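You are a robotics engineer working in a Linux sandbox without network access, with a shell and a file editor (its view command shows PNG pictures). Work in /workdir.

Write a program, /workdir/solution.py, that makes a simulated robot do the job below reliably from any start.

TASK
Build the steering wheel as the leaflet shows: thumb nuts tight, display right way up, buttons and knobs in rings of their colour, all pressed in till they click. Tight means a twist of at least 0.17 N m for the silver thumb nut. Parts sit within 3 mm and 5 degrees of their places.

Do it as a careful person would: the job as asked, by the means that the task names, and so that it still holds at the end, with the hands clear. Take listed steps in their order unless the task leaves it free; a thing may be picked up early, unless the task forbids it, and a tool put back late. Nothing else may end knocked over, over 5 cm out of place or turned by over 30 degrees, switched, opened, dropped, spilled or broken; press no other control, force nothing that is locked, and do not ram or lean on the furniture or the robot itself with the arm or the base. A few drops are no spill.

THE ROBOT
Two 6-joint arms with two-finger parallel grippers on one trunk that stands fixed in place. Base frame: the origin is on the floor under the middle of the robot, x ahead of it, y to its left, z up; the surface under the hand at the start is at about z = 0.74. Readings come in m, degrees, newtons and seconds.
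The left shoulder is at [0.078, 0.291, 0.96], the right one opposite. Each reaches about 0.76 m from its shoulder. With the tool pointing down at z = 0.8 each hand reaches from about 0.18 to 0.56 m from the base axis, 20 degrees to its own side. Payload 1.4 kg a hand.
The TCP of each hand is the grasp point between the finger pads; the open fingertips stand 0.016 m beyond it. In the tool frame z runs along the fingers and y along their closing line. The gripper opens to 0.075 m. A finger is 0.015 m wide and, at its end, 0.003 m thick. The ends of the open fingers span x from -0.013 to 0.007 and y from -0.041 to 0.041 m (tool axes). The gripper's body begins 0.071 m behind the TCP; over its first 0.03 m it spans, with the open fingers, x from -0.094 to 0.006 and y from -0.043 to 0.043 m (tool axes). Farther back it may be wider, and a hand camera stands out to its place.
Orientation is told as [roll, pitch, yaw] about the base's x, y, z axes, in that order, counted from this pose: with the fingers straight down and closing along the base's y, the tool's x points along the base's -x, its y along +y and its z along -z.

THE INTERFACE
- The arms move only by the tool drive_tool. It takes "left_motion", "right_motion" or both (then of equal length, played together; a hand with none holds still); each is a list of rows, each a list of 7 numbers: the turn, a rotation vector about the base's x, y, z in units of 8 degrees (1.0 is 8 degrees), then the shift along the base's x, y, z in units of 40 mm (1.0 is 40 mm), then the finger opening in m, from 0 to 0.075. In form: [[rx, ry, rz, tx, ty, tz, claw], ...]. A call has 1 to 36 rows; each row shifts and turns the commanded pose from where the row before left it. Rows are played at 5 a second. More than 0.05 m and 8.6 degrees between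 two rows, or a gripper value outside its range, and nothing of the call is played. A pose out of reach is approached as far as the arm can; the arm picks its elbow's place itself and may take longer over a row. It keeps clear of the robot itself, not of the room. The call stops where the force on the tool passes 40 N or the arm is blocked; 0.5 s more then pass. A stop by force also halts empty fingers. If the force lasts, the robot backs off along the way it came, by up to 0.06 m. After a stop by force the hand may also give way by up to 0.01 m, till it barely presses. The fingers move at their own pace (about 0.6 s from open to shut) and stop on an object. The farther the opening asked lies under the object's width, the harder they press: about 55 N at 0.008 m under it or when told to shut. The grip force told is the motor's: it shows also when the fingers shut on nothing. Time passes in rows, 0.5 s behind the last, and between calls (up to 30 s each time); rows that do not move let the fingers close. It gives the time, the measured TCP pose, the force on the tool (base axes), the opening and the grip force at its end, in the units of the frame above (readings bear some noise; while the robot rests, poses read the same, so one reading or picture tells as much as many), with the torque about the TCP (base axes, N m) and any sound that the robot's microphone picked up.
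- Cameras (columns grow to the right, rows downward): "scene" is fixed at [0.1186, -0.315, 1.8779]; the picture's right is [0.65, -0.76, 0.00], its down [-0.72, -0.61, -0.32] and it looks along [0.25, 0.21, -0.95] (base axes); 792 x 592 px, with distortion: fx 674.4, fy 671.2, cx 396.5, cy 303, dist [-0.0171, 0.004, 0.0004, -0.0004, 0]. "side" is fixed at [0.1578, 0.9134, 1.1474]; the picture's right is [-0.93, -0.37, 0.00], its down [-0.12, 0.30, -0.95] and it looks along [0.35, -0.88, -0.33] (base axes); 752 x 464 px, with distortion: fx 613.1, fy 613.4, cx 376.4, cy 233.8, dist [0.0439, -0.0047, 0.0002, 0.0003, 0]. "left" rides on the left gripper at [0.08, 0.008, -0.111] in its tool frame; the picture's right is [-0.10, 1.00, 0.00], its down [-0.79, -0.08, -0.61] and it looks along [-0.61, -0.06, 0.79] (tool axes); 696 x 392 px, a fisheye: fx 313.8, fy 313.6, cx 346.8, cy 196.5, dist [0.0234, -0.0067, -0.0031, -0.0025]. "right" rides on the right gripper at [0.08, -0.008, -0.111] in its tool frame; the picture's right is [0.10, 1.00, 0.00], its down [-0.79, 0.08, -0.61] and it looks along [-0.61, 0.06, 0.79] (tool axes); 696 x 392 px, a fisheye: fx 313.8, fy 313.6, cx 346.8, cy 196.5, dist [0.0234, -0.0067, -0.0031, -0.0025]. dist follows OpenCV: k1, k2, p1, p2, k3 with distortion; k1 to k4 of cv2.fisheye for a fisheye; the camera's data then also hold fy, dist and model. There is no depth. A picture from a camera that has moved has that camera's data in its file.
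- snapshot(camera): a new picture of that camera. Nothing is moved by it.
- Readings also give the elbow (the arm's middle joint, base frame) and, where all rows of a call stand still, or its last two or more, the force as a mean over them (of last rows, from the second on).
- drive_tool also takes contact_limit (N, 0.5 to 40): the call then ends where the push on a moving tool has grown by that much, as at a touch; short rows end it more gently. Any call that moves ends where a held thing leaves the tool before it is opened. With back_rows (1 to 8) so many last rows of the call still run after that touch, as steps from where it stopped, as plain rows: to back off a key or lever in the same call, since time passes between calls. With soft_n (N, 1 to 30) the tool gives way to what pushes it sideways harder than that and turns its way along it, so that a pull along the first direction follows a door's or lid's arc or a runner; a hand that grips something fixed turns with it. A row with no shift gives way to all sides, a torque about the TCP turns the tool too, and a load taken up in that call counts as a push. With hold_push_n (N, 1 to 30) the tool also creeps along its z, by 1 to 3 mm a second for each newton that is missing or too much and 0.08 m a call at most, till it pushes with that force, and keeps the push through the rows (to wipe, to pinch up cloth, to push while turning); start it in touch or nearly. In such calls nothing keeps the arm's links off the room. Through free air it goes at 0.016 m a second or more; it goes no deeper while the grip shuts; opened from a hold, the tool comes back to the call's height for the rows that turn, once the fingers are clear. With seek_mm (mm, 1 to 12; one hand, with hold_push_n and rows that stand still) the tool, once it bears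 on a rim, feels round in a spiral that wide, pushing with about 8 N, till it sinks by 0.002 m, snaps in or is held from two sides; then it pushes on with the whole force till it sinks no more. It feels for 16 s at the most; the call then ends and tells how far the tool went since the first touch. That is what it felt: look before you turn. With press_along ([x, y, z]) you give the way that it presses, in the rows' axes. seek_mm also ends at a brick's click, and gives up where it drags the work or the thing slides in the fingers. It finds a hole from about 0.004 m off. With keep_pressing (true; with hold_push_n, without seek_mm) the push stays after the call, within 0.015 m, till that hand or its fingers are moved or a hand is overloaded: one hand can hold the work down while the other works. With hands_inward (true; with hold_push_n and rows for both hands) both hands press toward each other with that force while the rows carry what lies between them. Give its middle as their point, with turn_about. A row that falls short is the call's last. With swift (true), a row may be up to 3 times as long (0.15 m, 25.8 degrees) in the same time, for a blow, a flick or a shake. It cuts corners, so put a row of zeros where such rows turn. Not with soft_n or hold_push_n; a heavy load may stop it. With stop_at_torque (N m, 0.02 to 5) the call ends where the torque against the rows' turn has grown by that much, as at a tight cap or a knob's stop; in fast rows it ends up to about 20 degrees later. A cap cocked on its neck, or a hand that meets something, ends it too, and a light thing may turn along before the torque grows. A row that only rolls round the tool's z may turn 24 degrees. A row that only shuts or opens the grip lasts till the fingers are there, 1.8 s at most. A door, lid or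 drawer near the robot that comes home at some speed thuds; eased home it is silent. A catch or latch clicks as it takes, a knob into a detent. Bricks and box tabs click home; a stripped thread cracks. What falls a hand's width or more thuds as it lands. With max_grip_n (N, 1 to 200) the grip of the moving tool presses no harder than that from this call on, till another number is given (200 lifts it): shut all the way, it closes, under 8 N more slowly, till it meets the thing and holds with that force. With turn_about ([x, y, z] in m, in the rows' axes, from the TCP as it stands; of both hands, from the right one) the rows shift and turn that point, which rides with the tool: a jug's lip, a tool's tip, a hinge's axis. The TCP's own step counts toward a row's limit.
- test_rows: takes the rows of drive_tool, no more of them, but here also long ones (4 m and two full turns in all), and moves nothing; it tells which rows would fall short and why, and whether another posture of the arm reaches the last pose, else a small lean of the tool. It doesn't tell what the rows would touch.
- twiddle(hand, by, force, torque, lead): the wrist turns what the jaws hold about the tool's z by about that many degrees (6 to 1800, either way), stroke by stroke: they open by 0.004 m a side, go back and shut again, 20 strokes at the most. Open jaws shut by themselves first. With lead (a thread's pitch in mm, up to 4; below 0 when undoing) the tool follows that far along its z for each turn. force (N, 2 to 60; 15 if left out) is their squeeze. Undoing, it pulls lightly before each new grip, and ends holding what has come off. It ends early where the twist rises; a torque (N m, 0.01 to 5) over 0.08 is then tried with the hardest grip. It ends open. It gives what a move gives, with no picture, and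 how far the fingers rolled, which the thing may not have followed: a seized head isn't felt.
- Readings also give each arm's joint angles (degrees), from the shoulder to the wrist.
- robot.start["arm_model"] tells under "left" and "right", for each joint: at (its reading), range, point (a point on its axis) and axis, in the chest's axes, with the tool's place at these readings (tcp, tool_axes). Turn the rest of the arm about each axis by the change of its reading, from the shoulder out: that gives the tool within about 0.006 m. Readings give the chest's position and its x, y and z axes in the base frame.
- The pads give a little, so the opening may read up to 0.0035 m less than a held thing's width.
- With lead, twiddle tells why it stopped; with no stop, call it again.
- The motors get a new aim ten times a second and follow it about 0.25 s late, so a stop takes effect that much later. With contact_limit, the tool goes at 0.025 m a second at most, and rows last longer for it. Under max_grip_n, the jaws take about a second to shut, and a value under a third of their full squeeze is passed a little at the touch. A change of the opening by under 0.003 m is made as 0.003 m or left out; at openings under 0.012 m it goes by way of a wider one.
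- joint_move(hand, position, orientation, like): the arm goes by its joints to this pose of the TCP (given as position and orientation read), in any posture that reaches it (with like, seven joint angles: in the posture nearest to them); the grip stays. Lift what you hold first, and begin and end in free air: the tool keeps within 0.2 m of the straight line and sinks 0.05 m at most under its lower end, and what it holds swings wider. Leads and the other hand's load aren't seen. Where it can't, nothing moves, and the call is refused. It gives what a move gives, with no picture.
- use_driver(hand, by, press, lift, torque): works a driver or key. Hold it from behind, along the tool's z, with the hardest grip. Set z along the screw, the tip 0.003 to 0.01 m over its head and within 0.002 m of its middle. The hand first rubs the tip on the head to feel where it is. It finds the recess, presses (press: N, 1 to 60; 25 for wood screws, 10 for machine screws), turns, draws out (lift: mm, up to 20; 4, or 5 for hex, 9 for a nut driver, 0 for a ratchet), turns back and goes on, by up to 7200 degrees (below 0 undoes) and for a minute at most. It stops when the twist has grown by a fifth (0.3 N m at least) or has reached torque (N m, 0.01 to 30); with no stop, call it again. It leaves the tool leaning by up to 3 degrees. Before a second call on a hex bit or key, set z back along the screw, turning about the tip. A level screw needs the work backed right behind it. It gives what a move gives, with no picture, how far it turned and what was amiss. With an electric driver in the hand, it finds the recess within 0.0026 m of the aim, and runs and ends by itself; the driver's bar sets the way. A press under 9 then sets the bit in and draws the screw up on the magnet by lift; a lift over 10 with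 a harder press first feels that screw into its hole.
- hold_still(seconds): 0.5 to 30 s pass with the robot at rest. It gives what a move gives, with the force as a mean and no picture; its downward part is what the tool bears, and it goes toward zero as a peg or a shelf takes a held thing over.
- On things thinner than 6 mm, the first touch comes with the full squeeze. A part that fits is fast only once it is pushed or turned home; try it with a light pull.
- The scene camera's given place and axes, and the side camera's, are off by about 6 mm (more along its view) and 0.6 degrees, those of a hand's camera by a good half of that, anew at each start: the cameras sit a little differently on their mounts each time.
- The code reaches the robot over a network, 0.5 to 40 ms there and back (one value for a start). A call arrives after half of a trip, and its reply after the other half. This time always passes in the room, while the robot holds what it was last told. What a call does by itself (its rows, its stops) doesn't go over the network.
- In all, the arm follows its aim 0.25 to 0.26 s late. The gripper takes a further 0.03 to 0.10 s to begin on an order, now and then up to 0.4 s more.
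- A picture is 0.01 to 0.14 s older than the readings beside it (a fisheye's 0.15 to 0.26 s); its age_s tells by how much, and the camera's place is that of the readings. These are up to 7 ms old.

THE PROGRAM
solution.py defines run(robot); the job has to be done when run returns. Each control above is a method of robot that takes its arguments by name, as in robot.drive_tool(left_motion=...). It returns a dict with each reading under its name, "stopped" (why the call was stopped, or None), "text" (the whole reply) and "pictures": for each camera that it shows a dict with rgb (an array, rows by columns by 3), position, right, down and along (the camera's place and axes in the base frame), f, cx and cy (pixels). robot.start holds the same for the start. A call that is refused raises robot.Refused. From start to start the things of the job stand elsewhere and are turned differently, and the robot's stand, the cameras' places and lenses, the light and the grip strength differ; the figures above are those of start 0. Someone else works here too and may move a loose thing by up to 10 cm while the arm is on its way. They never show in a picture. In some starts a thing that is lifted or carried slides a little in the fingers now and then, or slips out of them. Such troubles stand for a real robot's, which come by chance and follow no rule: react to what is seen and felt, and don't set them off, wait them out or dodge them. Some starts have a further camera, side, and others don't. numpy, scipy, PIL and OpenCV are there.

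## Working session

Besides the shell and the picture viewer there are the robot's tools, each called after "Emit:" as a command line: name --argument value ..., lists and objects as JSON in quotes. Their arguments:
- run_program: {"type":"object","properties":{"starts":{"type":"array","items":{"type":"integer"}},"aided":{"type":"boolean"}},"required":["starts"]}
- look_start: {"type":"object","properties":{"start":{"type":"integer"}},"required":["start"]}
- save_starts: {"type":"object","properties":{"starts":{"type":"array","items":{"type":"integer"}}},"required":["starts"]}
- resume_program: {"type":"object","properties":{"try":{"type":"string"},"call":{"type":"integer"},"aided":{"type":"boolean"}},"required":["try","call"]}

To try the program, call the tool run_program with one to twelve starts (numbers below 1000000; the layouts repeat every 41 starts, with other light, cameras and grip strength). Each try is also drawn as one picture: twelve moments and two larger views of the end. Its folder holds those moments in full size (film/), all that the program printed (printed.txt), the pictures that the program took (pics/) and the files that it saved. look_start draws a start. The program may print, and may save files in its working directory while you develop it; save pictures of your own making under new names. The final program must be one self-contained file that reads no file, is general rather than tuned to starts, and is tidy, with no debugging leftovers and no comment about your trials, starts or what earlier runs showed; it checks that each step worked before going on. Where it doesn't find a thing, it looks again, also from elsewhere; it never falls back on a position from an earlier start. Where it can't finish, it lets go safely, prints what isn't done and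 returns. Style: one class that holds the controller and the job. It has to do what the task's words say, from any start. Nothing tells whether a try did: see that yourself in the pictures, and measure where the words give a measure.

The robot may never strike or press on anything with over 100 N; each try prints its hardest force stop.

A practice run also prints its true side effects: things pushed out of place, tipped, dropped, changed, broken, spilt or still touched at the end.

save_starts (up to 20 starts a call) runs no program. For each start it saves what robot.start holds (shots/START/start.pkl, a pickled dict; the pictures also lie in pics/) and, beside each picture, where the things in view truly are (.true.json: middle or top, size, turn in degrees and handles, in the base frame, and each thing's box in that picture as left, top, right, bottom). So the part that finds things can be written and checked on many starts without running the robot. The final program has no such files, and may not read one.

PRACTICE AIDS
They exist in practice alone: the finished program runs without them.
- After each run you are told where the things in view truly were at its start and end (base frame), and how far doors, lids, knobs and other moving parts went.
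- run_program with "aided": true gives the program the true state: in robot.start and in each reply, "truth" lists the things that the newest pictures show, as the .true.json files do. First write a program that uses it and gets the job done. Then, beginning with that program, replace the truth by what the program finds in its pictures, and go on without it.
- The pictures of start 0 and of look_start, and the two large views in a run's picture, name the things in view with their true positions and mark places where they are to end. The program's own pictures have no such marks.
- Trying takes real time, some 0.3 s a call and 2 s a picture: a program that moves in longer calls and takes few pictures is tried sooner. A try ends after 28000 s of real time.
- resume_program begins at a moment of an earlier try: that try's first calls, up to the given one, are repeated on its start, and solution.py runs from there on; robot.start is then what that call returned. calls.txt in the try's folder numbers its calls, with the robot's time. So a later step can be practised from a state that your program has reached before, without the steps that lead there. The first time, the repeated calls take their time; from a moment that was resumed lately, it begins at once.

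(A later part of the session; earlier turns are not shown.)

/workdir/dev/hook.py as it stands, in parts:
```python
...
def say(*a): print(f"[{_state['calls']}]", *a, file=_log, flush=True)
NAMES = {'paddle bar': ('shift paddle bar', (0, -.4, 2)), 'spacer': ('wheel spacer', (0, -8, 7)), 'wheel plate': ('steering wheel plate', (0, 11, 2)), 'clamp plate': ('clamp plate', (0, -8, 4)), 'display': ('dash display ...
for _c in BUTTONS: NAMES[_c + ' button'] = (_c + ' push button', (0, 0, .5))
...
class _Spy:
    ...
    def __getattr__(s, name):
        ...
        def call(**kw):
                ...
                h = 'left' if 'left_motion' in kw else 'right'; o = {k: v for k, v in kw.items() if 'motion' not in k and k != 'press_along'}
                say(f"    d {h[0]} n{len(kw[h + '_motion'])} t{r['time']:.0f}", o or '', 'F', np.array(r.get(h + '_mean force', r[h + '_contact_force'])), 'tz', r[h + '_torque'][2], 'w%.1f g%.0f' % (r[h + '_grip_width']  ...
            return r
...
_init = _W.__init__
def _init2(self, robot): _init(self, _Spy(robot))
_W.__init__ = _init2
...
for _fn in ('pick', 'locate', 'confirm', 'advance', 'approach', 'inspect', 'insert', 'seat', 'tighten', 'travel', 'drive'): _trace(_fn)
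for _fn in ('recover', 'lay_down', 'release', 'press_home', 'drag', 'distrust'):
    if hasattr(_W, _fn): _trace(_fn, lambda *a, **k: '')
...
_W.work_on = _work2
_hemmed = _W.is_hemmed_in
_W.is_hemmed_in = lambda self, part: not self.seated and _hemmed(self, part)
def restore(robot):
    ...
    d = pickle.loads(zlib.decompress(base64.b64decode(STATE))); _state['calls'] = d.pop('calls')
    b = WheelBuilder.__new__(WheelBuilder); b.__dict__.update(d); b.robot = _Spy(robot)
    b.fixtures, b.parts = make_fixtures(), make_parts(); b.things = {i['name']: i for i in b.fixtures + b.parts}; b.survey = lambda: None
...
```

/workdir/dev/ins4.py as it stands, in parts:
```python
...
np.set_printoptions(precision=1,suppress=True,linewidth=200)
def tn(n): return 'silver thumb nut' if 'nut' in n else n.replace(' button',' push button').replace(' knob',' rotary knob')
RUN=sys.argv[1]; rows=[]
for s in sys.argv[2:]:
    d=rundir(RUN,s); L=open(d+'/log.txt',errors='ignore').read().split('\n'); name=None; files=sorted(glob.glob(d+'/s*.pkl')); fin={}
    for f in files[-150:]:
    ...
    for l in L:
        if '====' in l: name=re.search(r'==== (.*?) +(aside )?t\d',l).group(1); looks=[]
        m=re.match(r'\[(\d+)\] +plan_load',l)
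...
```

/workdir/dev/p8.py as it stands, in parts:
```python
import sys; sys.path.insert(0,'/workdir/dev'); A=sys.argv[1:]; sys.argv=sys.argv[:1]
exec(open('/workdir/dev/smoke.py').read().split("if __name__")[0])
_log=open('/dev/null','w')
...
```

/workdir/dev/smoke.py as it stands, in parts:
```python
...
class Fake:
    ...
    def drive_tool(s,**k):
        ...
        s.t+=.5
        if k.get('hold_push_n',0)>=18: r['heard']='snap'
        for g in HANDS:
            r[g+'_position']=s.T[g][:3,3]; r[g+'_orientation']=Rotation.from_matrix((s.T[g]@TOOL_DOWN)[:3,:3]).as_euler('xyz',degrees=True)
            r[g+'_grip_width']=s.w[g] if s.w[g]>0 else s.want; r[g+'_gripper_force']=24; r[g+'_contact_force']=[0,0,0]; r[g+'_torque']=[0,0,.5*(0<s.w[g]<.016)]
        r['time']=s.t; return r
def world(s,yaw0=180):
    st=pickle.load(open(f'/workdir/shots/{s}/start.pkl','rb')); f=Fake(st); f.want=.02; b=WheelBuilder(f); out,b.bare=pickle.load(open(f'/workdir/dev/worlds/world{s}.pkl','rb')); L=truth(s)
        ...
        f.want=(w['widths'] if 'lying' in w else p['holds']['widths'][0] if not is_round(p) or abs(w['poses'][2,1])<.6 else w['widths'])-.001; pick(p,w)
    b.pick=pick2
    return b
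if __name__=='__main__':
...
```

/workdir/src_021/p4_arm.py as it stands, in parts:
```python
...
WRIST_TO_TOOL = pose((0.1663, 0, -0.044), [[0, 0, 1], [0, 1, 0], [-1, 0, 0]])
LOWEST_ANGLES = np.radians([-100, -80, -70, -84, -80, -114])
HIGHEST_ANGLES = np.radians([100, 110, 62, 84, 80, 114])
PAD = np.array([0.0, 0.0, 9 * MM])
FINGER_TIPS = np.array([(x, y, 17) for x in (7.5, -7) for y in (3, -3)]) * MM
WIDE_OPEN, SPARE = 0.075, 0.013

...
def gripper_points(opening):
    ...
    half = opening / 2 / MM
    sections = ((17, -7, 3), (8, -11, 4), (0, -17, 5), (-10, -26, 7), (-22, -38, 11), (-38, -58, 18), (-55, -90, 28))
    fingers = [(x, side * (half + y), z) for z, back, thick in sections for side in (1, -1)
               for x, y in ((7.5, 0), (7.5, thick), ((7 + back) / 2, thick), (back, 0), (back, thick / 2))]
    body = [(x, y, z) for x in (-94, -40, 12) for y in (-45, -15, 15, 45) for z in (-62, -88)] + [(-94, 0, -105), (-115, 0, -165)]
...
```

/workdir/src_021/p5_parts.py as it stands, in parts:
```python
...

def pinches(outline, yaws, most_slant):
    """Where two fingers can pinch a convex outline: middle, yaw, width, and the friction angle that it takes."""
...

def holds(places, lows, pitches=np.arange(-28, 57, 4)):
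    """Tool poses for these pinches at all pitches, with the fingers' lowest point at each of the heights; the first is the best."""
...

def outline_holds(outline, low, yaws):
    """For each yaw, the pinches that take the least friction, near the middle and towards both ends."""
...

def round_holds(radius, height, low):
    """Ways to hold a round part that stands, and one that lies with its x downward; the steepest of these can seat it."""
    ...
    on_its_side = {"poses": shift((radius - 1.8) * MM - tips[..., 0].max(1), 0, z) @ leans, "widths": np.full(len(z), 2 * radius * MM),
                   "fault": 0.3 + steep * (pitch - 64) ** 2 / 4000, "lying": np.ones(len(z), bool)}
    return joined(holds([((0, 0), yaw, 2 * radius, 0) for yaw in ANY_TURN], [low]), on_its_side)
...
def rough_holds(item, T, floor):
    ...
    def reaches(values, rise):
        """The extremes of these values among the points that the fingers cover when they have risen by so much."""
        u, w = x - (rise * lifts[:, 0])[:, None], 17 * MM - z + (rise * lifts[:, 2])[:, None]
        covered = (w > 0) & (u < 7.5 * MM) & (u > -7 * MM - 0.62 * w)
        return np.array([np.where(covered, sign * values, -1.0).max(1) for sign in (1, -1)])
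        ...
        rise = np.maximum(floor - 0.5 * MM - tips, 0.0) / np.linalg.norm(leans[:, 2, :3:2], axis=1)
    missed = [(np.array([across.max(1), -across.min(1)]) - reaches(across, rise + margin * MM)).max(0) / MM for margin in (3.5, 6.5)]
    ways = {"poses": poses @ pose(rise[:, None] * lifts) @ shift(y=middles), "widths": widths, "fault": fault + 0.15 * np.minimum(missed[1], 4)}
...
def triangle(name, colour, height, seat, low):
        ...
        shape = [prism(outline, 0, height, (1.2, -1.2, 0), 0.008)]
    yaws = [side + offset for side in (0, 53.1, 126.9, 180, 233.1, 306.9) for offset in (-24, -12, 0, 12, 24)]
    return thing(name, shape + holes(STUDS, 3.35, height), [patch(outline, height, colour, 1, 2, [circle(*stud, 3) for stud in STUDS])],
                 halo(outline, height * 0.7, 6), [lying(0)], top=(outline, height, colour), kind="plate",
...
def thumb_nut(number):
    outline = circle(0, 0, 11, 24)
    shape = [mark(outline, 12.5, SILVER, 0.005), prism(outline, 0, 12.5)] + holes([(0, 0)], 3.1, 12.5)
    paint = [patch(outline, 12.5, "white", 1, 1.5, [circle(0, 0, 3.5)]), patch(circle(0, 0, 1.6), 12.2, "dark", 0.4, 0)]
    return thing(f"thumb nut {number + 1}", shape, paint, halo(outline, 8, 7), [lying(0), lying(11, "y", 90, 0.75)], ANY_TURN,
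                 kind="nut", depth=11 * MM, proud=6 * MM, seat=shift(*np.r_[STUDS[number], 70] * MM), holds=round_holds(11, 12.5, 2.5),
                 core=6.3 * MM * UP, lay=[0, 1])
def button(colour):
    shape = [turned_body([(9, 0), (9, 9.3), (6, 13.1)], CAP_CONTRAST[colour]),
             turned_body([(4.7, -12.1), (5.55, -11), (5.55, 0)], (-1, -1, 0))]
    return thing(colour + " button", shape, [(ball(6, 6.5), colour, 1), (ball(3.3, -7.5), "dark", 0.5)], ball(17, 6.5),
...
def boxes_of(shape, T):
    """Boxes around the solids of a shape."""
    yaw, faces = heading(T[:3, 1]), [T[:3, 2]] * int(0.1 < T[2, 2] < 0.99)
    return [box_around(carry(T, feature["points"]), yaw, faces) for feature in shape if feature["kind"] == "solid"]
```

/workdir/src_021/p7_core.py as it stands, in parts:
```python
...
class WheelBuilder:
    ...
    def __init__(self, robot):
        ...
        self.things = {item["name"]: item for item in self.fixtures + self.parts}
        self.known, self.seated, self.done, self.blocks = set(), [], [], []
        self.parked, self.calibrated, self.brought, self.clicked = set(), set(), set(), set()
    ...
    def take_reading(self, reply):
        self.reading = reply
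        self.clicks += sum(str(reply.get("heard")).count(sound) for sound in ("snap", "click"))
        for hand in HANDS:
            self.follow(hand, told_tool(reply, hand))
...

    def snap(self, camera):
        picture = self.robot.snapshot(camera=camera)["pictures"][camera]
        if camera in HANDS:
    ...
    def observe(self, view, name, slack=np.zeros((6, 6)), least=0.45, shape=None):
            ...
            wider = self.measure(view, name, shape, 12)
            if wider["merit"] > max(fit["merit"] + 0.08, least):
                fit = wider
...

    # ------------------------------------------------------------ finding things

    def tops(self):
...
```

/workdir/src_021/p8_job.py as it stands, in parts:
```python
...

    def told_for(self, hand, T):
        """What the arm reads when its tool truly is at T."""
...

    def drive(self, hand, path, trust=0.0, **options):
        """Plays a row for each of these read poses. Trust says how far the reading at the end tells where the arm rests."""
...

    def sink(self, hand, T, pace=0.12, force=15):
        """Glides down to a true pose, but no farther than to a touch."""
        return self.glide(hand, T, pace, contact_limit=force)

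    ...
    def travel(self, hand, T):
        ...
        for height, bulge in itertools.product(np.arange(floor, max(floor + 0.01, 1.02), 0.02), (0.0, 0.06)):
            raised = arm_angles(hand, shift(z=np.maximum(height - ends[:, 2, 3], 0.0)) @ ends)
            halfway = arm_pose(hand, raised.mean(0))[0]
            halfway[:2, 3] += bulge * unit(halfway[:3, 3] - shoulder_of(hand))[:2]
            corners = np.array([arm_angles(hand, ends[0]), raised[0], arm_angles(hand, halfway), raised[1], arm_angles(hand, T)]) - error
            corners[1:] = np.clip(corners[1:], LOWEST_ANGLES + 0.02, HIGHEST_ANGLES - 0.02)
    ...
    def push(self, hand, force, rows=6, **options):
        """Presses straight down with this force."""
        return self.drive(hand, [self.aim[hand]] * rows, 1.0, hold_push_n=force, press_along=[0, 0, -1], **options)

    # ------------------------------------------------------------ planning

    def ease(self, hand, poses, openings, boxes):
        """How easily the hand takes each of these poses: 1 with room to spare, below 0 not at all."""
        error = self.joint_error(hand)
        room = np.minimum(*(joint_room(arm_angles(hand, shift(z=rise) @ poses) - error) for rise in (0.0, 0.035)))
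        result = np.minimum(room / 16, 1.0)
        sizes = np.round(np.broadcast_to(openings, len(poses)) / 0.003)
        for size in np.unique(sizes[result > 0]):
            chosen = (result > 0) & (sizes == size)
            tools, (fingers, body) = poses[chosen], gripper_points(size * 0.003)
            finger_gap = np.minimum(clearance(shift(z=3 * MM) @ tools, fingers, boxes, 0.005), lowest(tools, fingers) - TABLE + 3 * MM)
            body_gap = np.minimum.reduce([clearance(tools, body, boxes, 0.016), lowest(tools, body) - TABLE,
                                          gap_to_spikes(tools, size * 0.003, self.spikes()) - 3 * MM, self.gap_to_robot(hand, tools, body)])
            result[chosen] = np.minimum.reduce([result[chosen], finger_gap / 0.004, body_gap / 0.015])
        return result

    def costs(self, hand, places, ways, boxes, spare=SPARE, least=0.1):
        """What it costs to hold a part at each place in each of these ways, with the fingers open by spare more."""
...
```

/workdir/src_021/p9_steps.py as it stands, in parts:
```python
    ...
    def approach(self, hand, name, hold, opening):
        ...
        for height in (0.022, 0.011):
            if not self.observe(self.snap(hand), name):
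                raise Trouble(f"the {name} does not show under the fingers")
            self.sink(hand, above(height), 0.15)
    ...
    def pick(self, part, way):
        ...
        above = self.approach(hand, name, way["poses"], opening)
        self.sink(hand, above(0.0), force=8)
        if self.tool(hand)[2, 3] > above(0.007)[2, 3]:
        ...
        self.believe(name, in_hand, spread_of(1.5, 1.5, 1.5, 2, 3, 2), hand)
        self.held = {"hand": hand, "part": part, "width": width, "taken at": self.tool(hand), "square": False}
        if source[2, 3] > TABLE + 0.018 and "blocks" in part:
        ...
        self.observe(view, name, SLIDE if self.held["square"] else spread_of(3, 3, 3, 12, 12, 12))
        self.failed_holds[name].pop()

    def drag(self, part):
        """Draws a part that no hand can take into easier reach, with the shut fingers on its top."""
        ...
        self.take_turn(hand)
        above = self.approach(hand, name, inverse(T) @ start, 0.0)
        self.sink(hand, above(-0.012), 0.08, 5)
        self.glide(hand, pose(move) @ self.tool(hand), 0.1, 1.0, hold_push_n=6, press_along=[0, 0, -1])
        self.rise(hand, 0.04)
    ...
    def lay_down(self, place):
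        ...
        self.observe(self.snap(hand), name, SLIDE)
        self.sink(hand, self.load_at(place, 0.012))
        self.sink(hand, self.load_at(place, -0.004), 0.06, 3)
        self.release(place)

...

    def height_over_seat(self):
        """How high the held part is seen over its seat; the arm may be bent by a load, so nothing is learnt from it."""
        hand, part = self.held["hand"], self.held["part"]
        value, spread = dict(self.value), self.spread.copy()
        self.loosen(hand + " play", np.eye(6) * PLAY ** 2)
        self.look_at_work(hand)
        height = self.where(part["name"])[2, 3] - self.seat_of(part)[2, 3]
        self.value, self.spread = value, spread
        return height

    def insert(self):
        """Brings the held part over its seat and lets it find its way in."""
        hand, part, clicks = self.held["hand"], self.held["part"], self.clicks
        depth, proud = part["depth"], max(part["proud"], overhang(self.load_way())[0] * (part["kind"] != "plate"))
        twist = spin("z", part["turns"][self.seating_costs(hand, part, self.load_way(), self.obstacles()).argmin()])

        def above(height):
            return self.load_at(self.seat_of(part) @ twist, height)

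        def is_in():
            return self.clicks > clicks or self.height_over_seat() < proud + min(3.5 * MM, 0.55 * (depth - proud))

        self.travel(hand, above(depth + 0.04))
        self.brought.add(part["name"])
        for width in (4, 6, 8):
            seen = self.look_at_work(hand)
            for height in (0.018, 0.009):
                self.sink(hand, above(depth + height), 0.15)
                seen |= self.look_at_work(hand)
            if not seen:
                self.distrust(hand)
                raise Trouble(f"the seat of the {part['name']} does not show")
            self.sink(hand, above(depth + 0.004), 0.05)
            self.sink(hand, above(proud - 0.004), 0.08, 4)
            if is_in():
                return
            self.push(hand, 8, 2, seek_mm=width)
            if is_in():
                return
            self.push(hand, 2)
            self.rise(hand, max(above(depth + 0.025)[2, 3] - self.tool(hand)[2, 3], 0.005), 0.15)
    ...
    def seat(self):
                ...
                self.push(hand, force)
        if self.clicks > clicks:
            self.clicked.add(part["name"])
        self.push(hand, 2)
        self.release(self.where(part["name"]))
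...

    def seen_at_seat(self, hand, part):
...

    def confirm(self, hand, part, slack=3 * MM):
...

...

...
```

```bash
cd /workdir && cat > /tmp/e1.py <<'EOF'
import sys; sys.path.insert(0,'dev'); from ed import *
# ---- arm
sub(P4,"LOWEST_ANGLES = np.radians([-100, -80, -70, -84, -80, -114])","LOWEST_ANGLES = np.radians([-100, -80, -58, -84, -80, -114])")
sub(P4,"PAD = np.array([0.0, 0.0, 9 * MM])\nFINGER_TIPS = np.array([(x, y, 17) for x in (7.5, -7) for y in (3, -3)]) * MM\n",
"GIVE = 1 / np.array([290.0, 290.0, 190.0, 25.0, 25.0, 25.0])  # radians for each N m\nPAD = np.array([0.0, 0.0, 9 * MM])\nFINGER_TIPS = np.array([(x, y, z) for x, z in ((7, 15), (4.5, 16), (-6, 13.3), (-17.4, 0.3)) for y in (3, -3)]) * MM\n")
sub(P4,"sections = ((17, -7, 3), (8, -11, 4), (0, -17, 5)","sections = ((15, 2, 3), (13, -6, 3), (7, -11, 4), (0, -17, 5)")
sub(P4,"((7.5, 0), (7.5, thick), ((7 + back)","((7, 0), (7, thick), ((7 + back)")
# ---- parts
between(P5,"def pinches(","def holds(","")
between(P5,"def outline_holds(","def round_holds(",'''def corner_holds(outline, low):
    """Pinches from each corner of a rounded triangle to the side that lies opposite, square to it or at a slant."""
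    points, places = along_loop(at_height(outline, 0), 0.5)[0][:, :2], []
    for (corner, facing), slant in itertools.product(zip(STUDS, (-53.1, 53.1, 0)), range(-24, 25, 8)):
        frame = spin("z", facing + slant)[:2, :2]
        across, along = ((points - corner) @ frame).T
        near, far = along[abs(across) < 7].min(), along[abs(across) < 7].max()
        if far - near < 66:
            places += [(corner + frame[:, 1] * (near + far) / 2, facing + slant + flip, far - near, slant ** 2 / 8) for flip in (0, 180)]
    return holds(places, [low])


''')
sub(P5,"    yaws = [side + offset for side in (0, 53.1, 126.9, 180, 233.1, 306.9) for offset in (-24, -12, 0, 12, 24)]\n","")
sub(P5,"outline_holds(outline, low, yaws)","corner_holds(outline, low)")
sub(P5,"17 * MM - z + (rise * lifts[:, 2])[:, None]\n        covered = (w > 0) & (u < 7.5 * MM) & (u > -7 * MM - 0.62 * w)","15.5 * MM - z + (rise * lifts[:, 2])[:, None]\n        covered = (w > np.maximum(0.2 * (4.5 * MM - u), 0)) & (u < 7 * MM) & (u > -4 * MM - 0.87 * w)")
sub(P5,"for margin in (3.5, 6.5)]","for margin in (2.0, 5.0)]")
sub(P5,"steep * (pitch - 64) ** 2 / 4000","steep * (pitch - 58) ** 2 / 1500")
sub(P5,"outline = circle(0, 0, 11, 24)\n    shape = [mark(outline, 12.5, SILVER, 0.005), prism(outline, 0, 12.5)] + holes([(0, 0)], 3.1, 12.5)","outline = circle(0, 0, 11.22, 24)\n    shape = [mark(outline, 12.5, SILVER, 0.005), prism(outline, 0, 12.5)] + holes([(0, 0)], 3.04, 12.5)")
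sub(P5,'kind="nut", depth=11 * MM','kind="nut", depth=12 * MM')
sub(P5,"[(9, 0), (9, 9.3), (6, 13.1)]","[(8.88, 0), (8.88, 9.1), (6, 12.55)]")
sub(P5,"[(4.7, -12.1), (5.55, -11), (5.55, 0)]","[(4.6, -11.9), (5.48, -10.9), (5.48, 0)]")
sub(P5,"[T[:3, 2]] * int(0.1 < T[2, 2] < 0.99)","[T[:3, 2]] * int(0.1 < T[2, 2] < 0.9999)")
# ---- core
sub(P7,'''        self.reading = reply
        self.clicks += sum(str(reply.get("heard")).count(sound) for sound in ("snap", "click"))
''','''        self.reading = reply
        self.clicks += sum(str(reply.get("heard")).count(sound) for sound in ("snap", "click"))
''')
sub(P7,'''    def snap(self, camera):
        picture''','''    def settle(self, seconds):
        self.take_reading(self.robot.hold_still(seconds=seconds))

    def snap(self, camera):
        if camera in HANDS and self.angles[camera][2] < math.radians(-35):
            self.settle(0.7)
        picture''')
sub(P7,'''            if wider["merit"] > max(fit["merit"] + 0.08, least):''','''            small = name in self.things and is_round(self.things[name]) and self.carrier[name]
            if wider["merit"] > max(fit["merit"] + (0.2 if small else 0.08), least):''')
sub(P7,'''    # ------------------------------------------------------------ finding things
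''','''    def see(self, hand, name):
        """Measures a thing with a hand's camera; if it does not show, once more when the arm has come to rest."""
        if self.observe(self.snap(hand), name):
            return True
        self.settle(1.0)
        self.loosen(hand + " play", np.eye(6) * PLAY ** 2)
        return self.observe(self.snap(hand), name, least=0.6)

    # ------------------------------------------------------------ finding things
''')
# ---- moving
between(P8,"    def told_for(","    def drive(",'''    def angles_for(self, hand, T):
        """What the joints read when the tool truly is at T; rather than stretch the elbow straight, the tool leans a little."""
        outward = spin("z", heading(T[:3, 3] - shoulder_of(hand)))
        leans = pose(carry(T, PAD)) @ outward @ spin("y", -np.arange(0, 12, 0.2)) @ outward.T @ pose(-carry(T, PAD))
        angles = arm_angles(hand, leans @ T) - self.joint_error(hand)
        return angles[np.argmax(np.minimum(angles[:, 2], LOWEST_ANGLES[2] + 0.02))]

    def told_for(self, hand, T):
        return arm_pose(hand, self.angles_for(hand, T))[0]

''')
sub(P8,'''    def sink(self, hand, T, pace=0.12, force=15):
        """Glides down to a true pose, but no farther than to a touch."""
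        return self.glide(hand, T, pace, contact_limit=force)''','''    def sink(self, hand, T, pace=0.12):
        """Glides down to a true pose, but no farther than to a firm touch."""
        return self.glide(hand, T, pace, contact_limit=15)''')
sub(P8,'''            raised = arm_angles(hand, shift(z=np.maximum(height - ends[:, 2, 3], 0.0)) @ ends)
            halfway = arm_pose(hand, raised.mean(0))[0]
''','''            raised = [self.angles_for(hand, shift(z=max(height - end[2, 3], 0.0)) @ end) for end in ends]
            halfway = arm_pose(hand, np.mean(raised, 0) + error)[0]
''')
sub(P8,"corners = np.array([arm_angles(hand, ends[0]), raised[0], arm_angles(hand, halfway), raised[1], arm_angles(hand, T)]) - error","corners = np.array([self.angles[hand], raised[0], arm_angles(hand, halfway) - error, raised[1], self.angles_for(hand, T)])")
sub(P8,'''press_along=[0, 0, -1], **options)

''','''press_along=[0, 0, -1], **options)

    def touch_down(self, hand, distance, force=3):
        """Comes to rest gently on what lies about this far below."""
        self.push(hand, force, int(distance / 0.003) + 4)

    def press(self, hand, most):
        """Presses straight down from a touch, ever harder until a click or this force, and lets up again.
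        The wrist is soft, so each joint is aimed beyond its place by as much as it gives under that force."""
        start, clicks = self.aim[hand], self.clicks
        angles = arm_angles(hand, start)
        give = GIVE * [np.cross(axis, origin - carry(start, PAD))[2] for origin, axis in arm_pose(hand, angles)[1]]
        for force in range(6, most + 1, 6):
            self.drive(hand, arm_pose(hand, angles + np.outer((force - 3, force, force), give))[0])
            if self.clicks > clicks or self.reading["stopped"]:
                break
        step = step_between(self.aim[hand], start)
        self.drive(hand, [nudge(self.aim[hand], share * step) for share in eased(row_length(step) / 0.5)], 1.0)

''')
# ---- steps
sub(P9,"if not self.observe(self.snap(hand), name):\n                raise Trouble(f\"the {name} does not show under","if not self.see(hand, name):\n                raise Trouble(f\"the {name} does not show under")
sub(P9,"self.sink(hand, above(0.0), force=8)","self.sink(hand, above(0.0))")
sub(P9,'"taken at": self.tool(hand), "square": False}','"source": source, "taken at": self.tool(hand), "square": False}')
sub(P9,'''        above = self.approach(hand, name, inverse(T) @ start, 0.0)
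        self.sink(hand, above(-0.012), 0.08, 5)
''','''        self.approach(hand, name, inverse(T) @ start, 0.0)
        self.touch_down(hand, 0.013)
''')
sub(P9,'''        self.sink(hand, self.load_at(place, 0.012))
        self.sink(hand, self.load_at(place, -0.004), 0.06, 3)
''','''        self.sink(hand, self.load_at(place, 0.012))
        self.touch_down(hand, 0.012, 1.5)
''')
between(P9,"    def height_over_seat(","    def seen_at_seat(",'''    def height_over_seat(self):
        """How high the held part is over its seat, as read and as seen; the arm may be bent by a load, so nothing is learnt."""
        hand, part = self.held["hand"], self.held["part"]
        value, spread = dict(self.value), self.spread.copy()
        read = self.where(part["name"])[2, 3] - self.seat_of(part)[2, 3]
        self.loosen(hand + " play", np.eye(6) * PLAY ** 2)
        self.look_at_work(hand)
        seen = self.where(part["name"])[2, 3] - self.seat_of(part)[2, 3]
        self.value, self.spread = value, spread
        return (read + seen) / 2

    def insert(self):
        """Brings the held part over its seat and lets it find its way in."""
        hand, part, clicks = self.held["hand"], self.held["part"], self.clicks
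        name, depth, plate = part["name"], part["depth"], part["kind"] == "plate"
        proud = 0.0 if plate else max(part["proud"], overhang(self.load_way())[0])
        twist = spin("z", part["turns"][self.seating_costs(hand, part, self.load_way(), self.obstacles()).argmin()])

        def above(height):
            """A leaning tool slides forward when it touches, so it aims a little short."""
            T = self.load_at(self.seat_of(part) @ twist, depth + height)
            return shift(*-4 * MM * T[:2, 2] * np.linalg.norm(T[:2, 2])) @ T

        def is_in():
            return self.clicks > clicks or self.height_over_seat() < proud + (0.4 if plate else 0.55) * (depth - proud)

        top = max(0.04, self.seat_of(part)[2, 3] + 0.085 - (above(0.0) @ self.value[hand + " camera"])[2, 3])
        self.travel(hand, above(top))
        self.brought.add(name)
        for width in (5, 7, 9):
            seen = self.look_at_work(hand)
            for height in (top / 2, 0.009):
                self.sink(hand, above(height), 0.15)
                seen |= self.look_at_work(hand)
            if not seen:
                self.distrust(hand)
                raise Trouble(f"the seat of the {name} does not show")
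            for _ in range(3):
                self.sink(hand, above(0.004), 0.05)
                miss = step_between(self.where(name), above(0.004) @ self.value[name])
                if np.linalg.norm(miss[:2]) < 1 * MM:
                    break
            if np.linalg.norm(miss[:2]) > 4 * MM or np.linalg.norm(miss[3:]) > math.radians(9):
                raise Trouble(f"the {name} cannot be brought over its seat")
            self.touch_down(hand, depth - proud + 0.004)
            if is_in():
                return
            self.push(hand, 8, 2, seek_mm=width)
            if is_in():
                return
            self.push(hand, 2)
            self.rise(hand, max(above(0.7 * top)[2, 3] - self.tool(hand)[2, 3], 0.005), 0.15)
        raise Trouble(f"the {name} does not go in")

    def seat(self):
        """Seats the held part, tries to press it home at once, and lets it go."""
        hand, part, clicks = self.held["hand"], self.held["part"], self.clicks
        self.insert()
        if part["kind"] in CLICKING and self.clicks == clicks:
            self.press(hand, 30)
        if self.clicks > clicks:
            self.clicked.add(part["name"])
        self.push(hand, 2)
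        self.release(self.where(part["name"]))
        return hand

''')
between(P9,"    def confirm(","    def press_home(",'''    def confirm(self, hand, part):
        """Counts a part as seated if it is seen down at its seat, from where the hand is or from elsewhere; gives its height there."""
        name = part["name"]
        if name in self.seated:
            self.seated.remove(name)
        self.known.add(name)
        self.believe(name, self.seat_of(part), spread_of(0.5, 0.5, 0.3, 0.15, 0.15, 1), anchor=self.base())
        for yaw in (None, 50, -50):
            if yaw is not None:
                self.look_at(hand, self.seat_of(part)[:3, 3], yaw, 20, 0.17 + np.linalg.norm(corners_of(part["shape"]), axis=1).max())
            off = self.seen_at_seat(hand, part)
            if off is not None and off[2] < part["proud"] + 3 * MM:
                self.seated.append(name)
                return off[2]
        raise Trouble(f"the {name} does not sit at its seat")

''')
between(P9,"        above = self.approach(hand, self.base(), on_base, 0.0)","        if self.clicks > clicks:\n            self.clicked.add(part[\"name\"])\n        self.rise",'''        self.approach(hand, self.base(), on_base, 0.0)
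        self.touch_down(hand, 0.011)
        if self.clicks == clicks:
            self.press(hand, 54)
''')
sub(P9,'''        self.failed_holds[name].pop()
''','''        self.failed_holds[name].pop()
        self.clicked.discard(name)
''')
between(P9,"    def tighten(","    # ------------------------------------------------------------ the job",'''    def tighten(self, part):
        """Runs a nut down stroke by stroke, and tightens it until it holds well over the twist that is asked."""
        hand, hold, middle, most = self.plan_strokes(part)
        rate = 14 * min(1.0, 0.1 / (0.06 + 0.22 * np.linalg.norm(hold[:2, 2])))
        squeeze, yaw, turned, tight = 0.018, middle, 0.0, False

        def at(angle):
            return pose(self.seat_of(part)[:3, 3]) @ spin("z", angle) @ hold

        def swing(start, end, opening, wait, pace=rate, trust=0.0, **options):
            self.opening[hand] = opening
            shares = np.r_[np.zeros(wait), eased(abs(end - start) / pace), [1.0] * (trust > 0)]
            self.drive(hand, [self.told_for(hand, at(start + share * (end - start))) for share in shares], trust, swift=True, **options)
            return (start + end) / 2 + wrap(heading(self.tool(hand)[:3, 1]) - heading(at((start + end) / 2)[:3, 1]))

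        def twists(opening, enough=np.inf):
            """The greatest twist at the wrist after any of some short steps."""
            steps, found = middle + np.linspace(1, -1, 5) * min(20, most), []
            swing(yaw, steps[0], 0.036, 1, trust=0.4)
            for start, end in zip(steps, steps[1:]):
                reached = swing(start, end, opening, 3 * (not found), 5)
                found.append(self.reading[hand + "_torque"][2])
                if found[-1] > enough:
                    break
            return reached, max(found)

        def holds_the_nut():
            return self.reading[hand + "_grip_width"] > 0.0193 and self.reading[hand + "_gripper_force"] > 5

        self.take_turn(hand)
        self.approach(hand, self.base(), inverse(self.where(self.base())) @ at(yaw), 0.036)
        self.sink(hand, at(yaw))
        yaw, idle = twists(0.036)
        while turned < 11 * 360 and not tight:
            half = most if turned > 80 else min(most, 25)
            swing(yaw, middle + half, 0.036, 1, trust=0.4)
            yaw = swing(middle + half, middle - half, squeeze, 2, stop_at_torque=0.3)
            turned += max(middle + half - yaw, 20)
            if self.reading[hand + "_grip_width"] < squeeze + 0.5 * MM and not holds_the_nut():
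                break
            squeeze += np.clip((self.reading[hand + "_gripper_force"] - 24) * 0.07 * MM, -0.5 * MM, 0.5 * MM)
            if self.reading["stopped"] or turned > 6.3 * 360:
                yaw, twist = twists(squeeze - 3.5 * MM, idle + 0.3)
                tight = twist > idle + 0.3 and holds_the_nut()
        self.grasp(hand, 0.036)
        self.rise(hand, 0.04)
        if self.confirm(hand, part) > 3 * MM or not tight:
            raise Trouble(f"the {part['name']} is not tight")

''')
sub(P9,"and the yaws between which it can turn that nut.","and the yaw about which it can turn that nut and by how much.")
sub(P9,'''                    middle, half = np.mean(span), min(span[-1] - span[0], 180) / 2
                    options.append((merit, hand, hold, middle + half, middle - half))''','''                    options.append((merit, hand, hold, np.mean(span), min(span[-1] - span[0], 180) / 2))''')
between(P9,"    def recover(","    def advance(",'''    def recover(self):
        """Gets the hands clear, and lays down what they hold: at a free place, or else where it was taken."""
        for hand in HANDS:
            if hand not in self.parked:
                self.rise(hand, 0.04)
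        if self.held:
            try:
                place = self.plan_load(True)
            except Trouble:
                place = self.held["source"]
                if self.costs(self.held["hand"], place[None], self.load_way(), [], 0.0, -0.3).min() == np.inf:
                    place = self.held["taken at"] @ self.value[self.held["part"]["name"]]
            self.lay_down(place)

    def set_down(self):
        """Sets the held part down on whatever is under it."""
        for _ in range(3):
            self.touch_down(self.held["hand"], 0.06)
        self.release(self.where(self.held["part"]["name"]))

    def attempt(self, action, *arguments):
        """Tells whether an action went without trouble."""
        try:
            action(*arguments)
        except (Trouble, self.robot.Refused) as trouble:
            print(f"Trouble: {trouble}.")
            return False
        return True

''')
sub(P9,'''            self.confirm(self.press_home(part), part)
            if name not in self.clicked:
''','''            height = self.confirm(self.press_home(part), part)
            self.presses.append(name)
            if name not in self.clicked and (self.presses.count(name) < 3 or height > 1 * MM):
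''')
between(P9,"    def work_on(","    def survey(",'''    def work_on(self, part, aside=False):
        """Advances a part and tells whether that went well; if not, gets ready for another try."""
        went_well = self.attempt(self.advance, part, aside)
        if not went_well and not any(self.attempt(self.recover) for _ in range(3)) and self.held:
            self.set_down()
        return went_well

''')
between(P9,"    def build(","def run(robot)",'''    def fit(self, parts):
        """Fits the parts of one step, in any order; one that gives trouble waits for the others."""
        waiting = [(part, 18) for part in parts if part["name"] not in self.done]
        while waiting:
            part, patience = waiting.pop(0)
            went_well = self.work_on(part)
            if part["name"] not in self.done and patience > 0:
                waiting.insert(0 if went_well else len(waiting), (part, patience - (1 if went_well else 2)))
            elif part["name"] not in self.done and part["kind"] == "plate":
                raise Trouble(f"the {part['name']} could not be fitted")

    def check_over(self):
        """Looks at the small parts once more; one that is not at its seat is not done."""
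        for part in self.parts:
            if part["kind"] != "plate" and part["name"] in self.done:
                hand = min(HANDS, key=lambda hand: hand in self.parked)
                if not self.attempt(self.confirm, hand, part):
                    self.done.remove(part["name"])

    def build(self):
        self.survey()
        for part in self.parts[1:]:
            for _ in range(4):
                if part["name"] not in self.known or not self.is_hemmed_in(part):
                    break
                self.work_on(part, aside=True)
        for _, step in itertools.groupby(self.parts, lambda part: part["name"] if part["kind"] == "plate" else part["kind"]):
            self.fit(step)
        self.check_over()
        self.fit(self.parts)

    def run(self):
        self.attempt(self.build)
        if self.held:
            self.attempt(self.set_down)
        for hand in HANDS:
            if not self.attempt(self.park, hand):
                self.attempt(self.rise, hand, 0.1)
        missing = [part["name"] for part in self.parts if part["name"] not in self.done]
        print("Not done: " + ", ".join(missing) + "." if missing else "The steering wheel is built.")


''')
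sub(P7,"self.known, self.seated, self.done, self.blocks = set(), [], [], []","self.known, self.seated, self.done, self.presses, self.blocks = set(), [], [], [], []")
# ---- hook
sub(HOOK,"""say(f"    d {h[0]} n{len(kw[h + '_motion'])} t{r['time']:.0f}", o or '',""","""say(f"    d {h[0]} n{len(kw[h + '_motion'])} t{r['time']:.0f}", showtool(_state['b'].truly(h, r)).round().astype(int), 'e%.0f' % r.get(h + '_joint angles', [0] * 4)[3], o or '',""")
sub(HOOK,"def _init2(self, robot): _init(self, _Spy(robot))","def _init2(self, robot): _state['b'] = self; _init(self, _Spy(robot))\n_W.truly = lambda b, h, r: arm_pose(h, arm_angles(h, told_tool(r, h)) + b.joint_error(h))[0]")
sub(HOOK,"b.robot = _Spy(robot)","b.robot = _Spy(robot); _state['b'] = b")
sub(HOOK,"            return r\n        return call","            elif 'heard' in r: say('    HEARD in', name, r['heard'])\n            return r\n        return call")
sub(HOOK,"'press_home', 'drag', 'distrust')","'press_home', 'drag', 'distrust', 'press', 'set_down', 'check_over')")
sub(HOOK,"_hemmed = _W.is_hemmed_in","_over = _W.check_over\ndef _over2(self):\n    gone = [n for n in self.done if _state['fails'].get(n, 0) >= MAXFAIL]; self.done = [n for n in self.done if n not in gone]; _over(self); self.done += gone\n_W.check_over = _over2\n_hemmed = _W.is_hemmed_in")
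sub('dev/smoke.py',"if k.get('hold_push_n',0)>=18: r['heard']='snap'","if len(k[h+'_motion'])==3 and not np.any(np.abs(k[h+'_motion'][2][:6])>1e-9) and s.b.pressing: r['heard']='snap'")
sub('dev/smoke.py',"        r['time']=s.t; return r","        r['time']=s.t; s.last=r; return r\n    def hold_still(s,seconds): return {k:v for k,v in s.last.items() if k!='heard'}")
sub('dev/smoke.py',"    b.pick=pick2\n","    b.pick=pick2; f.b=b; b.pressing=False; press=b.press\n    def press2(h,m): b.pressing=True; press(h,m); b.pressing=False\n    b.press=press2\n")
sub('dev/smoke.py',"r[g+'_grip_width']=s.w[g] if s.w[g]>0 else s.want","r[g+'_grip_width']=(.021 if .012<s.w[g]<.02 else s.w[g]) if s.w[g]>0 else s.want")
EOF
python /tmp/e1.py && python build.py - && (python dev/smoke.py 0 1 2 3 > /tmp/sm1.txt 2>&1 & python dev/smoke.py 26 27 39 40 > /tmp/sm2.txt 2>&1; wait; cat /tmp/sm1.txt /tmp/sm2.txt | cut -c1-200)
```

```text
The steering wheel is built.
0 robot time 1181 calls 499 cpu 63
The steering wheel is built.
1 robot time 1043 calls 976 cpu 60
The steering wheel is built.
2 robot time 1485 calls 1549 cpu 39
The steering wheel is built.
3 robot time 1117 calls 2040 cpu 63
The steering wheel is built.
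26 robot time 1480 calls 573 cpu 62
The steering wheel is built.
27 robot time 1204 calls 1083 cpu 57
The steering wheel is built.
39 robot time 1478 calls 1646 cpu 42
The steering wheel is built.
40 robot time 1480 calls 2213 cpu 38
```

```bash
cd /workdir && cat > dev/cf.py <<'EOF'
import sys,re,collections
sys.path.insert(0,'dev')
from bel import *
def tn(n): return 'silver thumb nut' if 'nut' in n else n.replace(' button',' push button').replace(' knob',' rotary knob').replace('display','dash display')
RUN=sys.argv[1]; R=collections.defaultdict(list)
for s in sys.argv[2:]:
    d=rundir(RUN,s); name=None
    for l in open(d+'/log.txt',errors='ignore'):
        if '====' in l: name=re.search(r'==== (.*?) +(aside )?t\d',l).group(1)
        m=re.match(r'\[(\d+)\] +seen_at_seat',l)
        if not m: continue
        n=int(m.group(1)); b,v,D=load(RUN,s,n); part=b.things[name]; b.see_base(v); v['camera'],seat=b.where(v['name']+' camera'),b.seat_of(part)
        screens,doubt=b.screens(v,name),spread_of(0.6,0.6,4,1.5,1.5,1)
        f=max([fit_shape(v,part['shape'],seat,doubt,screens,6,shift(z=z)@seat) for z in np.arange(0,0.013,0.003)],key=lambda f:f['share'])
        T=[t for t in D['truth'] if t['name']==tn(name)]; tag='?'
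        if T:
            c=seat[:3,3]; t=min(T,key=lambda t:np.linalg.norm(t['centre']-c)); z0={'nut':.8163,'button':.8025,'knob':.805,'display':.806}[part['kind']]; h=(t['centre'][2]-z0)*1e3
            tag='ok' if -1.5<h<(7.5 if part['kind']=='nut' else 3) and t['tilt']<6 and np.linalg.norm(t['centre']-c)<.035 else 'BAD'
        R[(part['kind'] if part['kind']!='plate' else name,tag)].append((f['share'],f['count'],step_between(seat,f['pose'])[2]*1e3,h if T else 0,s,n))
for k,v in sorted(R.items()):
    a=np.array([x[:4] for x in v]); print(k,len(v),'share pct',np.percentile(a[:,0],[0,10,25,50,100]).round(2),'zerr',np.percentile(a[:,2]-a[:,3],[0,10,50,90,100]).round(1))
    if k[1]=='BAD': print('    ',[(round(x[0],2),x[1],round(x[2]),round(x[3]),x[4],x[5]) for x in v if x[0]>.35])
EOF
python dev/cf.py 021 41 43 44 50 67 68 81 2>&1 | cut -c1-600
```

```text
Traceback (most recent call last):
  File "/workdir/dev/cf.py", line 17, in <module>
    c=seat[:3,3]; t=min(T,key=lambda t:np.linalg.norm(t['centre']-c)); z0={'nut':.8163,'button':.8025,'knob':.805,'display':.806}[part['kind']]; h=(t['centre'][2]-z0)*1e3
                                                                          ~~~~~~~~~~~~~~~~~~~~~~~~~~~~~~~~~~~~~~~~~~~~~~~~~~~~~~~^^^^^^^^^^^^^^
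KeyError: 'plate'
```

```bash
cd /workdir && grep -a 'grip' runs/021_start{41,44,50,68,81}/log.txt | grep -a 'spot\|TROUBLE\|plan ' | sed 's/runs.021_start//; s/.log.txt//; s/  */ /g; s/\[ /[/g' | cut -c1-110 | awk -F: '{c[$1]++; if (c[$1]<=13) print}'; ls dev/g*.py; python - <<'EOF'
import pickle
d=pickle.load(open('/workdir/dev/gripviews.pkl','rb')); print(type(d),len(d)); x=d[0] if isinstance(d,list) else list(d.items())[0]; print(type(x), [type(y) for y in x] if isinstance(x,(tuple,list)) else x.keys())
EOF
```

```text
41:[3] spot s left grip 0.90 p0.90 e1.00 r0 [665 -391 748 -49 0] 
41:[3] spot s right grip 0.88 p0.88 e0.99 r0 [613 -138 748 -97 0] 
41:[817] spot r left grip 0.79 p0.82 e0.93 r1 [647 -397 748 -50 42] 
41:[819] spot r left grip 0.82 p0.83 e0.97 r0 [640 -403 748 129 0] 
41:[855] spot r right grip 0.62 p0.64 e0.93 r0 [591 -146 748 -98 0] 
41:[857] spot r right grip 0.65 p0.75 e0.74 r0 [470 -146 810 0 0] 
41:[863] TROUBLE in approach the right grip does not show under the fingers
41:[866] spot r right grip 0.72 p0.72 e0.98 r0 [591 -146 748 -99 0] 
41:[868] spot r right grip 0.66 p0.75 e0.75 r0 [470 -147 810 1 0] 
41:[872] spot r right grip 0.48 p0.55 e0.73 r0 [588 -175 748 81 0] 
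41:[878] TROUBLE in pick the fingers met something beside the right grip
41:[881] spot r right grip 0.60 p0.62 e0.92 r0 [591 -146 748 -99 0] 
41:[883] spot r right grip 0.65 p0.75 e0.74 r0 [471 -146 810 0 0] 
44:[3] spot s left grip 0.87 p0.88 e0.99 r0 [625 -404 748 -7 0] 
44:[3] spot s right grip 0.86 p0.86 e1.00 r0 [618 -101 748 169 0] 
44:[17] spot r right grip 0.70 p0.72 e0.95 r0 [602 -96 748 -11 0] 
44:[1202] spot r left grip 0.85 p0.86 e0.99 r0 [604 -397 748 172 0] 
44:[1244] spot r right grip 0.80 p0.81 e0.98 r0 [622 -319 748 1 0] 
50:[3] spot s left grip 0.83 p0.86 e0.93 r0 [783 -477 748 -98 0] 
50:[3] spot s right grip 0.48 p0.53 e0.82 r0 [708 -718 748 -180 0] 
50:[17] spot r left grip 0.77 p0.84 e0.82 r1 [798 -491 748 -97 42] 
50:[19] spot r left grip 0.66 p0.80 e0.64 r1 [827 -490 748 -109 42] 
50:[21] TROUBLE in plan_drag no hand reaches the left grip
50:[24] spot r left grip 0.58 p0.77 e0.51 r1 [814 -492 748 -107 42] 
50:[26] spot r left grip 0.55 p0.57 e0.91 r1 [818 -489 748 72 42] 
50:[26] TROUBLE in plan_drag no hand reaches the left grip
50:[29] spot r left grip 0.71 p0.81 e0.74 r1 [818 -493 748 -106 42] 
50:[31] TROUBLE in plan_drag no hand reaches the left grip
50:[34] spot r left grip 0.43 p0.75 e0.16 r1 [810 -493 748 -112 42] 
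50:[36] spot r left grip 0.71 p0.79 e0.79 r1 [821 -491 748 -108 42] 
50:[36] TROUBLE in plan_drag no hand reaches the left grip
68:[3] spot s left grip 1.03 p1.03 e1.02 r-1 [497 -198 752 4 0] 
68:[3] spot s right grip 0.83 p0.85 e0.95 r0 [274 -215 748 -146 0] 
68:[958] spot r left grip 1.17 p1.17 e1.02 r-1 [503 -193 752 6 0] 
68:[978] spot l left grip 0.79 p0.81 e0.95 r0 [366 -76 748 80 0] 
68:[1006] spot r right grip 0.76 p0.85 e0.79 r0 [254 -186 748 -143 0] 
68:[1011] spot l right grip 0.59 p0.73 e0.62 r0 [202 -92 748 -89 0] 
68:[1015] spot l right grip 0.57 p0.65 e0.76 r1 [280 -175 748 -143 42] 
68:[1017] TROUBLE in approach the right grip does not show under the fingers
68:[1021] spot r right grip 0.73 p0.82 e0.77 r0 [254 -185 748 -143 0] 
68:[1026] spot l right grip 0.61 p0.67 e0.80 r1 [264 -191 748 -143 42] 
68:[1030] TROUBLE in approach the right grip does not show under the fingers
68:[1034] spot r right grip 0.71 p0.84 e0.70 r0 [253 -186 748 37 0] 
68:[1039] spot l right grip 0.66 p0.74 e0.77 r0 [259 -187 748 -143 0] 
81:[3] spot s left grip 0.90 p0.91 e1.00 r0 [697 -156 748 139 0] 
81:[3] spot s right grip 0.90 p0.91 e0.98 r0 [695 -28 748 168 0] 
81:[17] spot r left grip 0.76 p0.80 e0.91 r1 [697 -154 748 -42 42] 
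81:[27] TROUBLE in pick the fingers did not shut on the left grip
81:[30] spot r left grip 0.43 p0.75 e0.16 r1 [714 -146 748 -29 42] 
81:[32] spot r left grip 0.86 p0.87 e0.96 r0 [572 -124 755 90 0] 
81:[34] spot r left grip 0.77 p0.85 e0.82 r0 [702 -148 748 -31 0] 
81:[36] TROUBLE in approach the left grip does not show under the fingers
81:[41] spot r left grip 0.82 p0.88 e0.87 r0 [581 -124 755 90 0] 
81:[43] spot r left grip 0.69 p0.69 e0.99 r0 [609 -61 748 -15 0] 
81:[45] spot r left grip 0.41 p0.55 e0.50 r0 [589 -127 755 -90 0] 
81:[47] TROUBLE in approach the left grip does not show under the fingers
81:[65] spot l right grip 0.72 p0.74 e0.94 r0 [697 -57 748 167 0] 
dev/g1.py
dev/g2.py
dev/g3.py
dev/g4.py
dev/g5.py
dev/g6.py
dev/g7.py
dev/g8.py
<class 'list'> 76
<class 'tuple'> [<class 'int'>, <class 'int'>, <class 'str'>]
```

```bash
cd /workdir && sed -i "s/        if T:$/        if T and part['kind']!='plate':/; s/h if T else 0/h if tag!='?' else 0/" dev/cf.py && python dev/cf.py 021 41 43 44 50 67 68 81 2>&1 | cut -c1-600
```

```text
('button', 'BAD') 2 share pct [0.71 0.72 0.73 0.75 0.79] zerr [-1.  -0.9 -0.5 -0.2 -0.1]
     [(0.79, 91, 2, 3, '43', 847), (0.71, 95, 1, 2, '43', 1008)]
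('button', 'ok') 74 share pct [0.11 0.6  0.68 0.81 1.02] zerr [-3.9 -1.7 -0.6 -0.1  1.4]
('clamp plate', '?') 7 share pct [0.76 0.77 0.8  0.83 0.86] zerr [-1.6 -1.  -0.1  0.7  0.9]
('display', 'ok') 9 share pct [0.66 0.76 0.79 0.84 0.89] zerr [-0.4 -0.1  0.6  0.9  1. ]
('grip', '?') 11 share pct [0.88 0.91 0.93 0.95 1.01] zerr [-1.2 -0.4  0.9  2.2  2.3]
('knob', 'ok') 11 share pct [0.58 0.69 0.71 0.73 0.89] zerr [0.2 0.2 0.3 0.5 0.5]
('nut', 'BAD') 19 share pct [0.11 0.16 0.29 0.38 0.9 ] zerr [-0.6  1.7 11.3 19.8 20.5]
     [(0.69, 115, 10, 8, '43', 666), (0.9, 82, 8, 8, '43', 669), (0.38, 91, 11, 2, '81', 306), (0.71, 99, 4, 2, '81', 309), (0.48, 119, 6, -4, '81', 397), (0.45, 96, -2, -8, '81', 505), (0.54, 118, 12, -8, '81', 605), (0.74, 99, 3, -8, '81', 608), (0.46, 117, 12, -8, '81', 844), (0.71, 98, 6, -8, '81', 847)]
('nut', 'ok') 37 share pct [0.86 0.92 0.98 1.01 1.02] zerr [-0.3  0.1  0.8  1.2  1.5]
('paddle bar', '?') 7 share pct [0.76 0.76 0.77 0.79 0.82] zerr [-1.5 -1.4 -0.1  0.1  0.1]
('spacer', '?') 7 share pct [0.88 0.89 0.94 0.98 1.  ] zerr [-0.4 -0.   0.6  1.   1.2]
('wheel plate', '?') 7 share pct [0.91 0.92 0.92 0.93 0.95] zerr [-0.8 -0.7 -0.2  0.4  0.5]
```

```bash
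cd /workdir && cat > dev/gv.py <<'EOF'
import sys
sys.path.insert(0,'dev')
from bel import *
"""gv run s:n:x,y ... crops around a bench point with the best grip candidates"""
ims=[]
for a in sys.argv[2:]:
    s,n,xy=a.split(':'); b,v,D=load(sys.argv[1],s,int(n)); p=np.r_[np.array(xy.split(','),float)*MM,.75]
    c=to_pixels(v['picture'],carry(inverse(v['camera']),p)); im=(255*(v['picture']['rgb']/255.)**.6).astype(np.uint8)
    r=60 if v['name']=='scene' else 95; im=cv2.getRectSubPix(im,(2*r,int(1.5*r)),tuple(map(float,c))); im=cv2.resize(im,(320,240),interpolation=cv2.INTER_CUBIC)
    cv2.putText(im,f'{s}:{n}',(4,14),0,.5,(255,255,0)); ims.append(im)
ims+=[0*ims[0]]*(-len(ims)%4)
cv2.imwrite('v/a.png',np.vstack([np.hstack(ims[i:i+4]) for i in range(0,len(ims),4)])[:,:,::-1])
EOF
python dev/gv.py 021 41:855:591,-146 41:857:540,-146 41:872:591,-160 50:17:798,-491 50:3:783,-477 68:1006:254,-186 68:1015:270,-180 68:1039:259,-187 81:17:697,-154 81:30:705,-150 81:32:620,-130 81:34:702,-148
```

```text
(no output)
```

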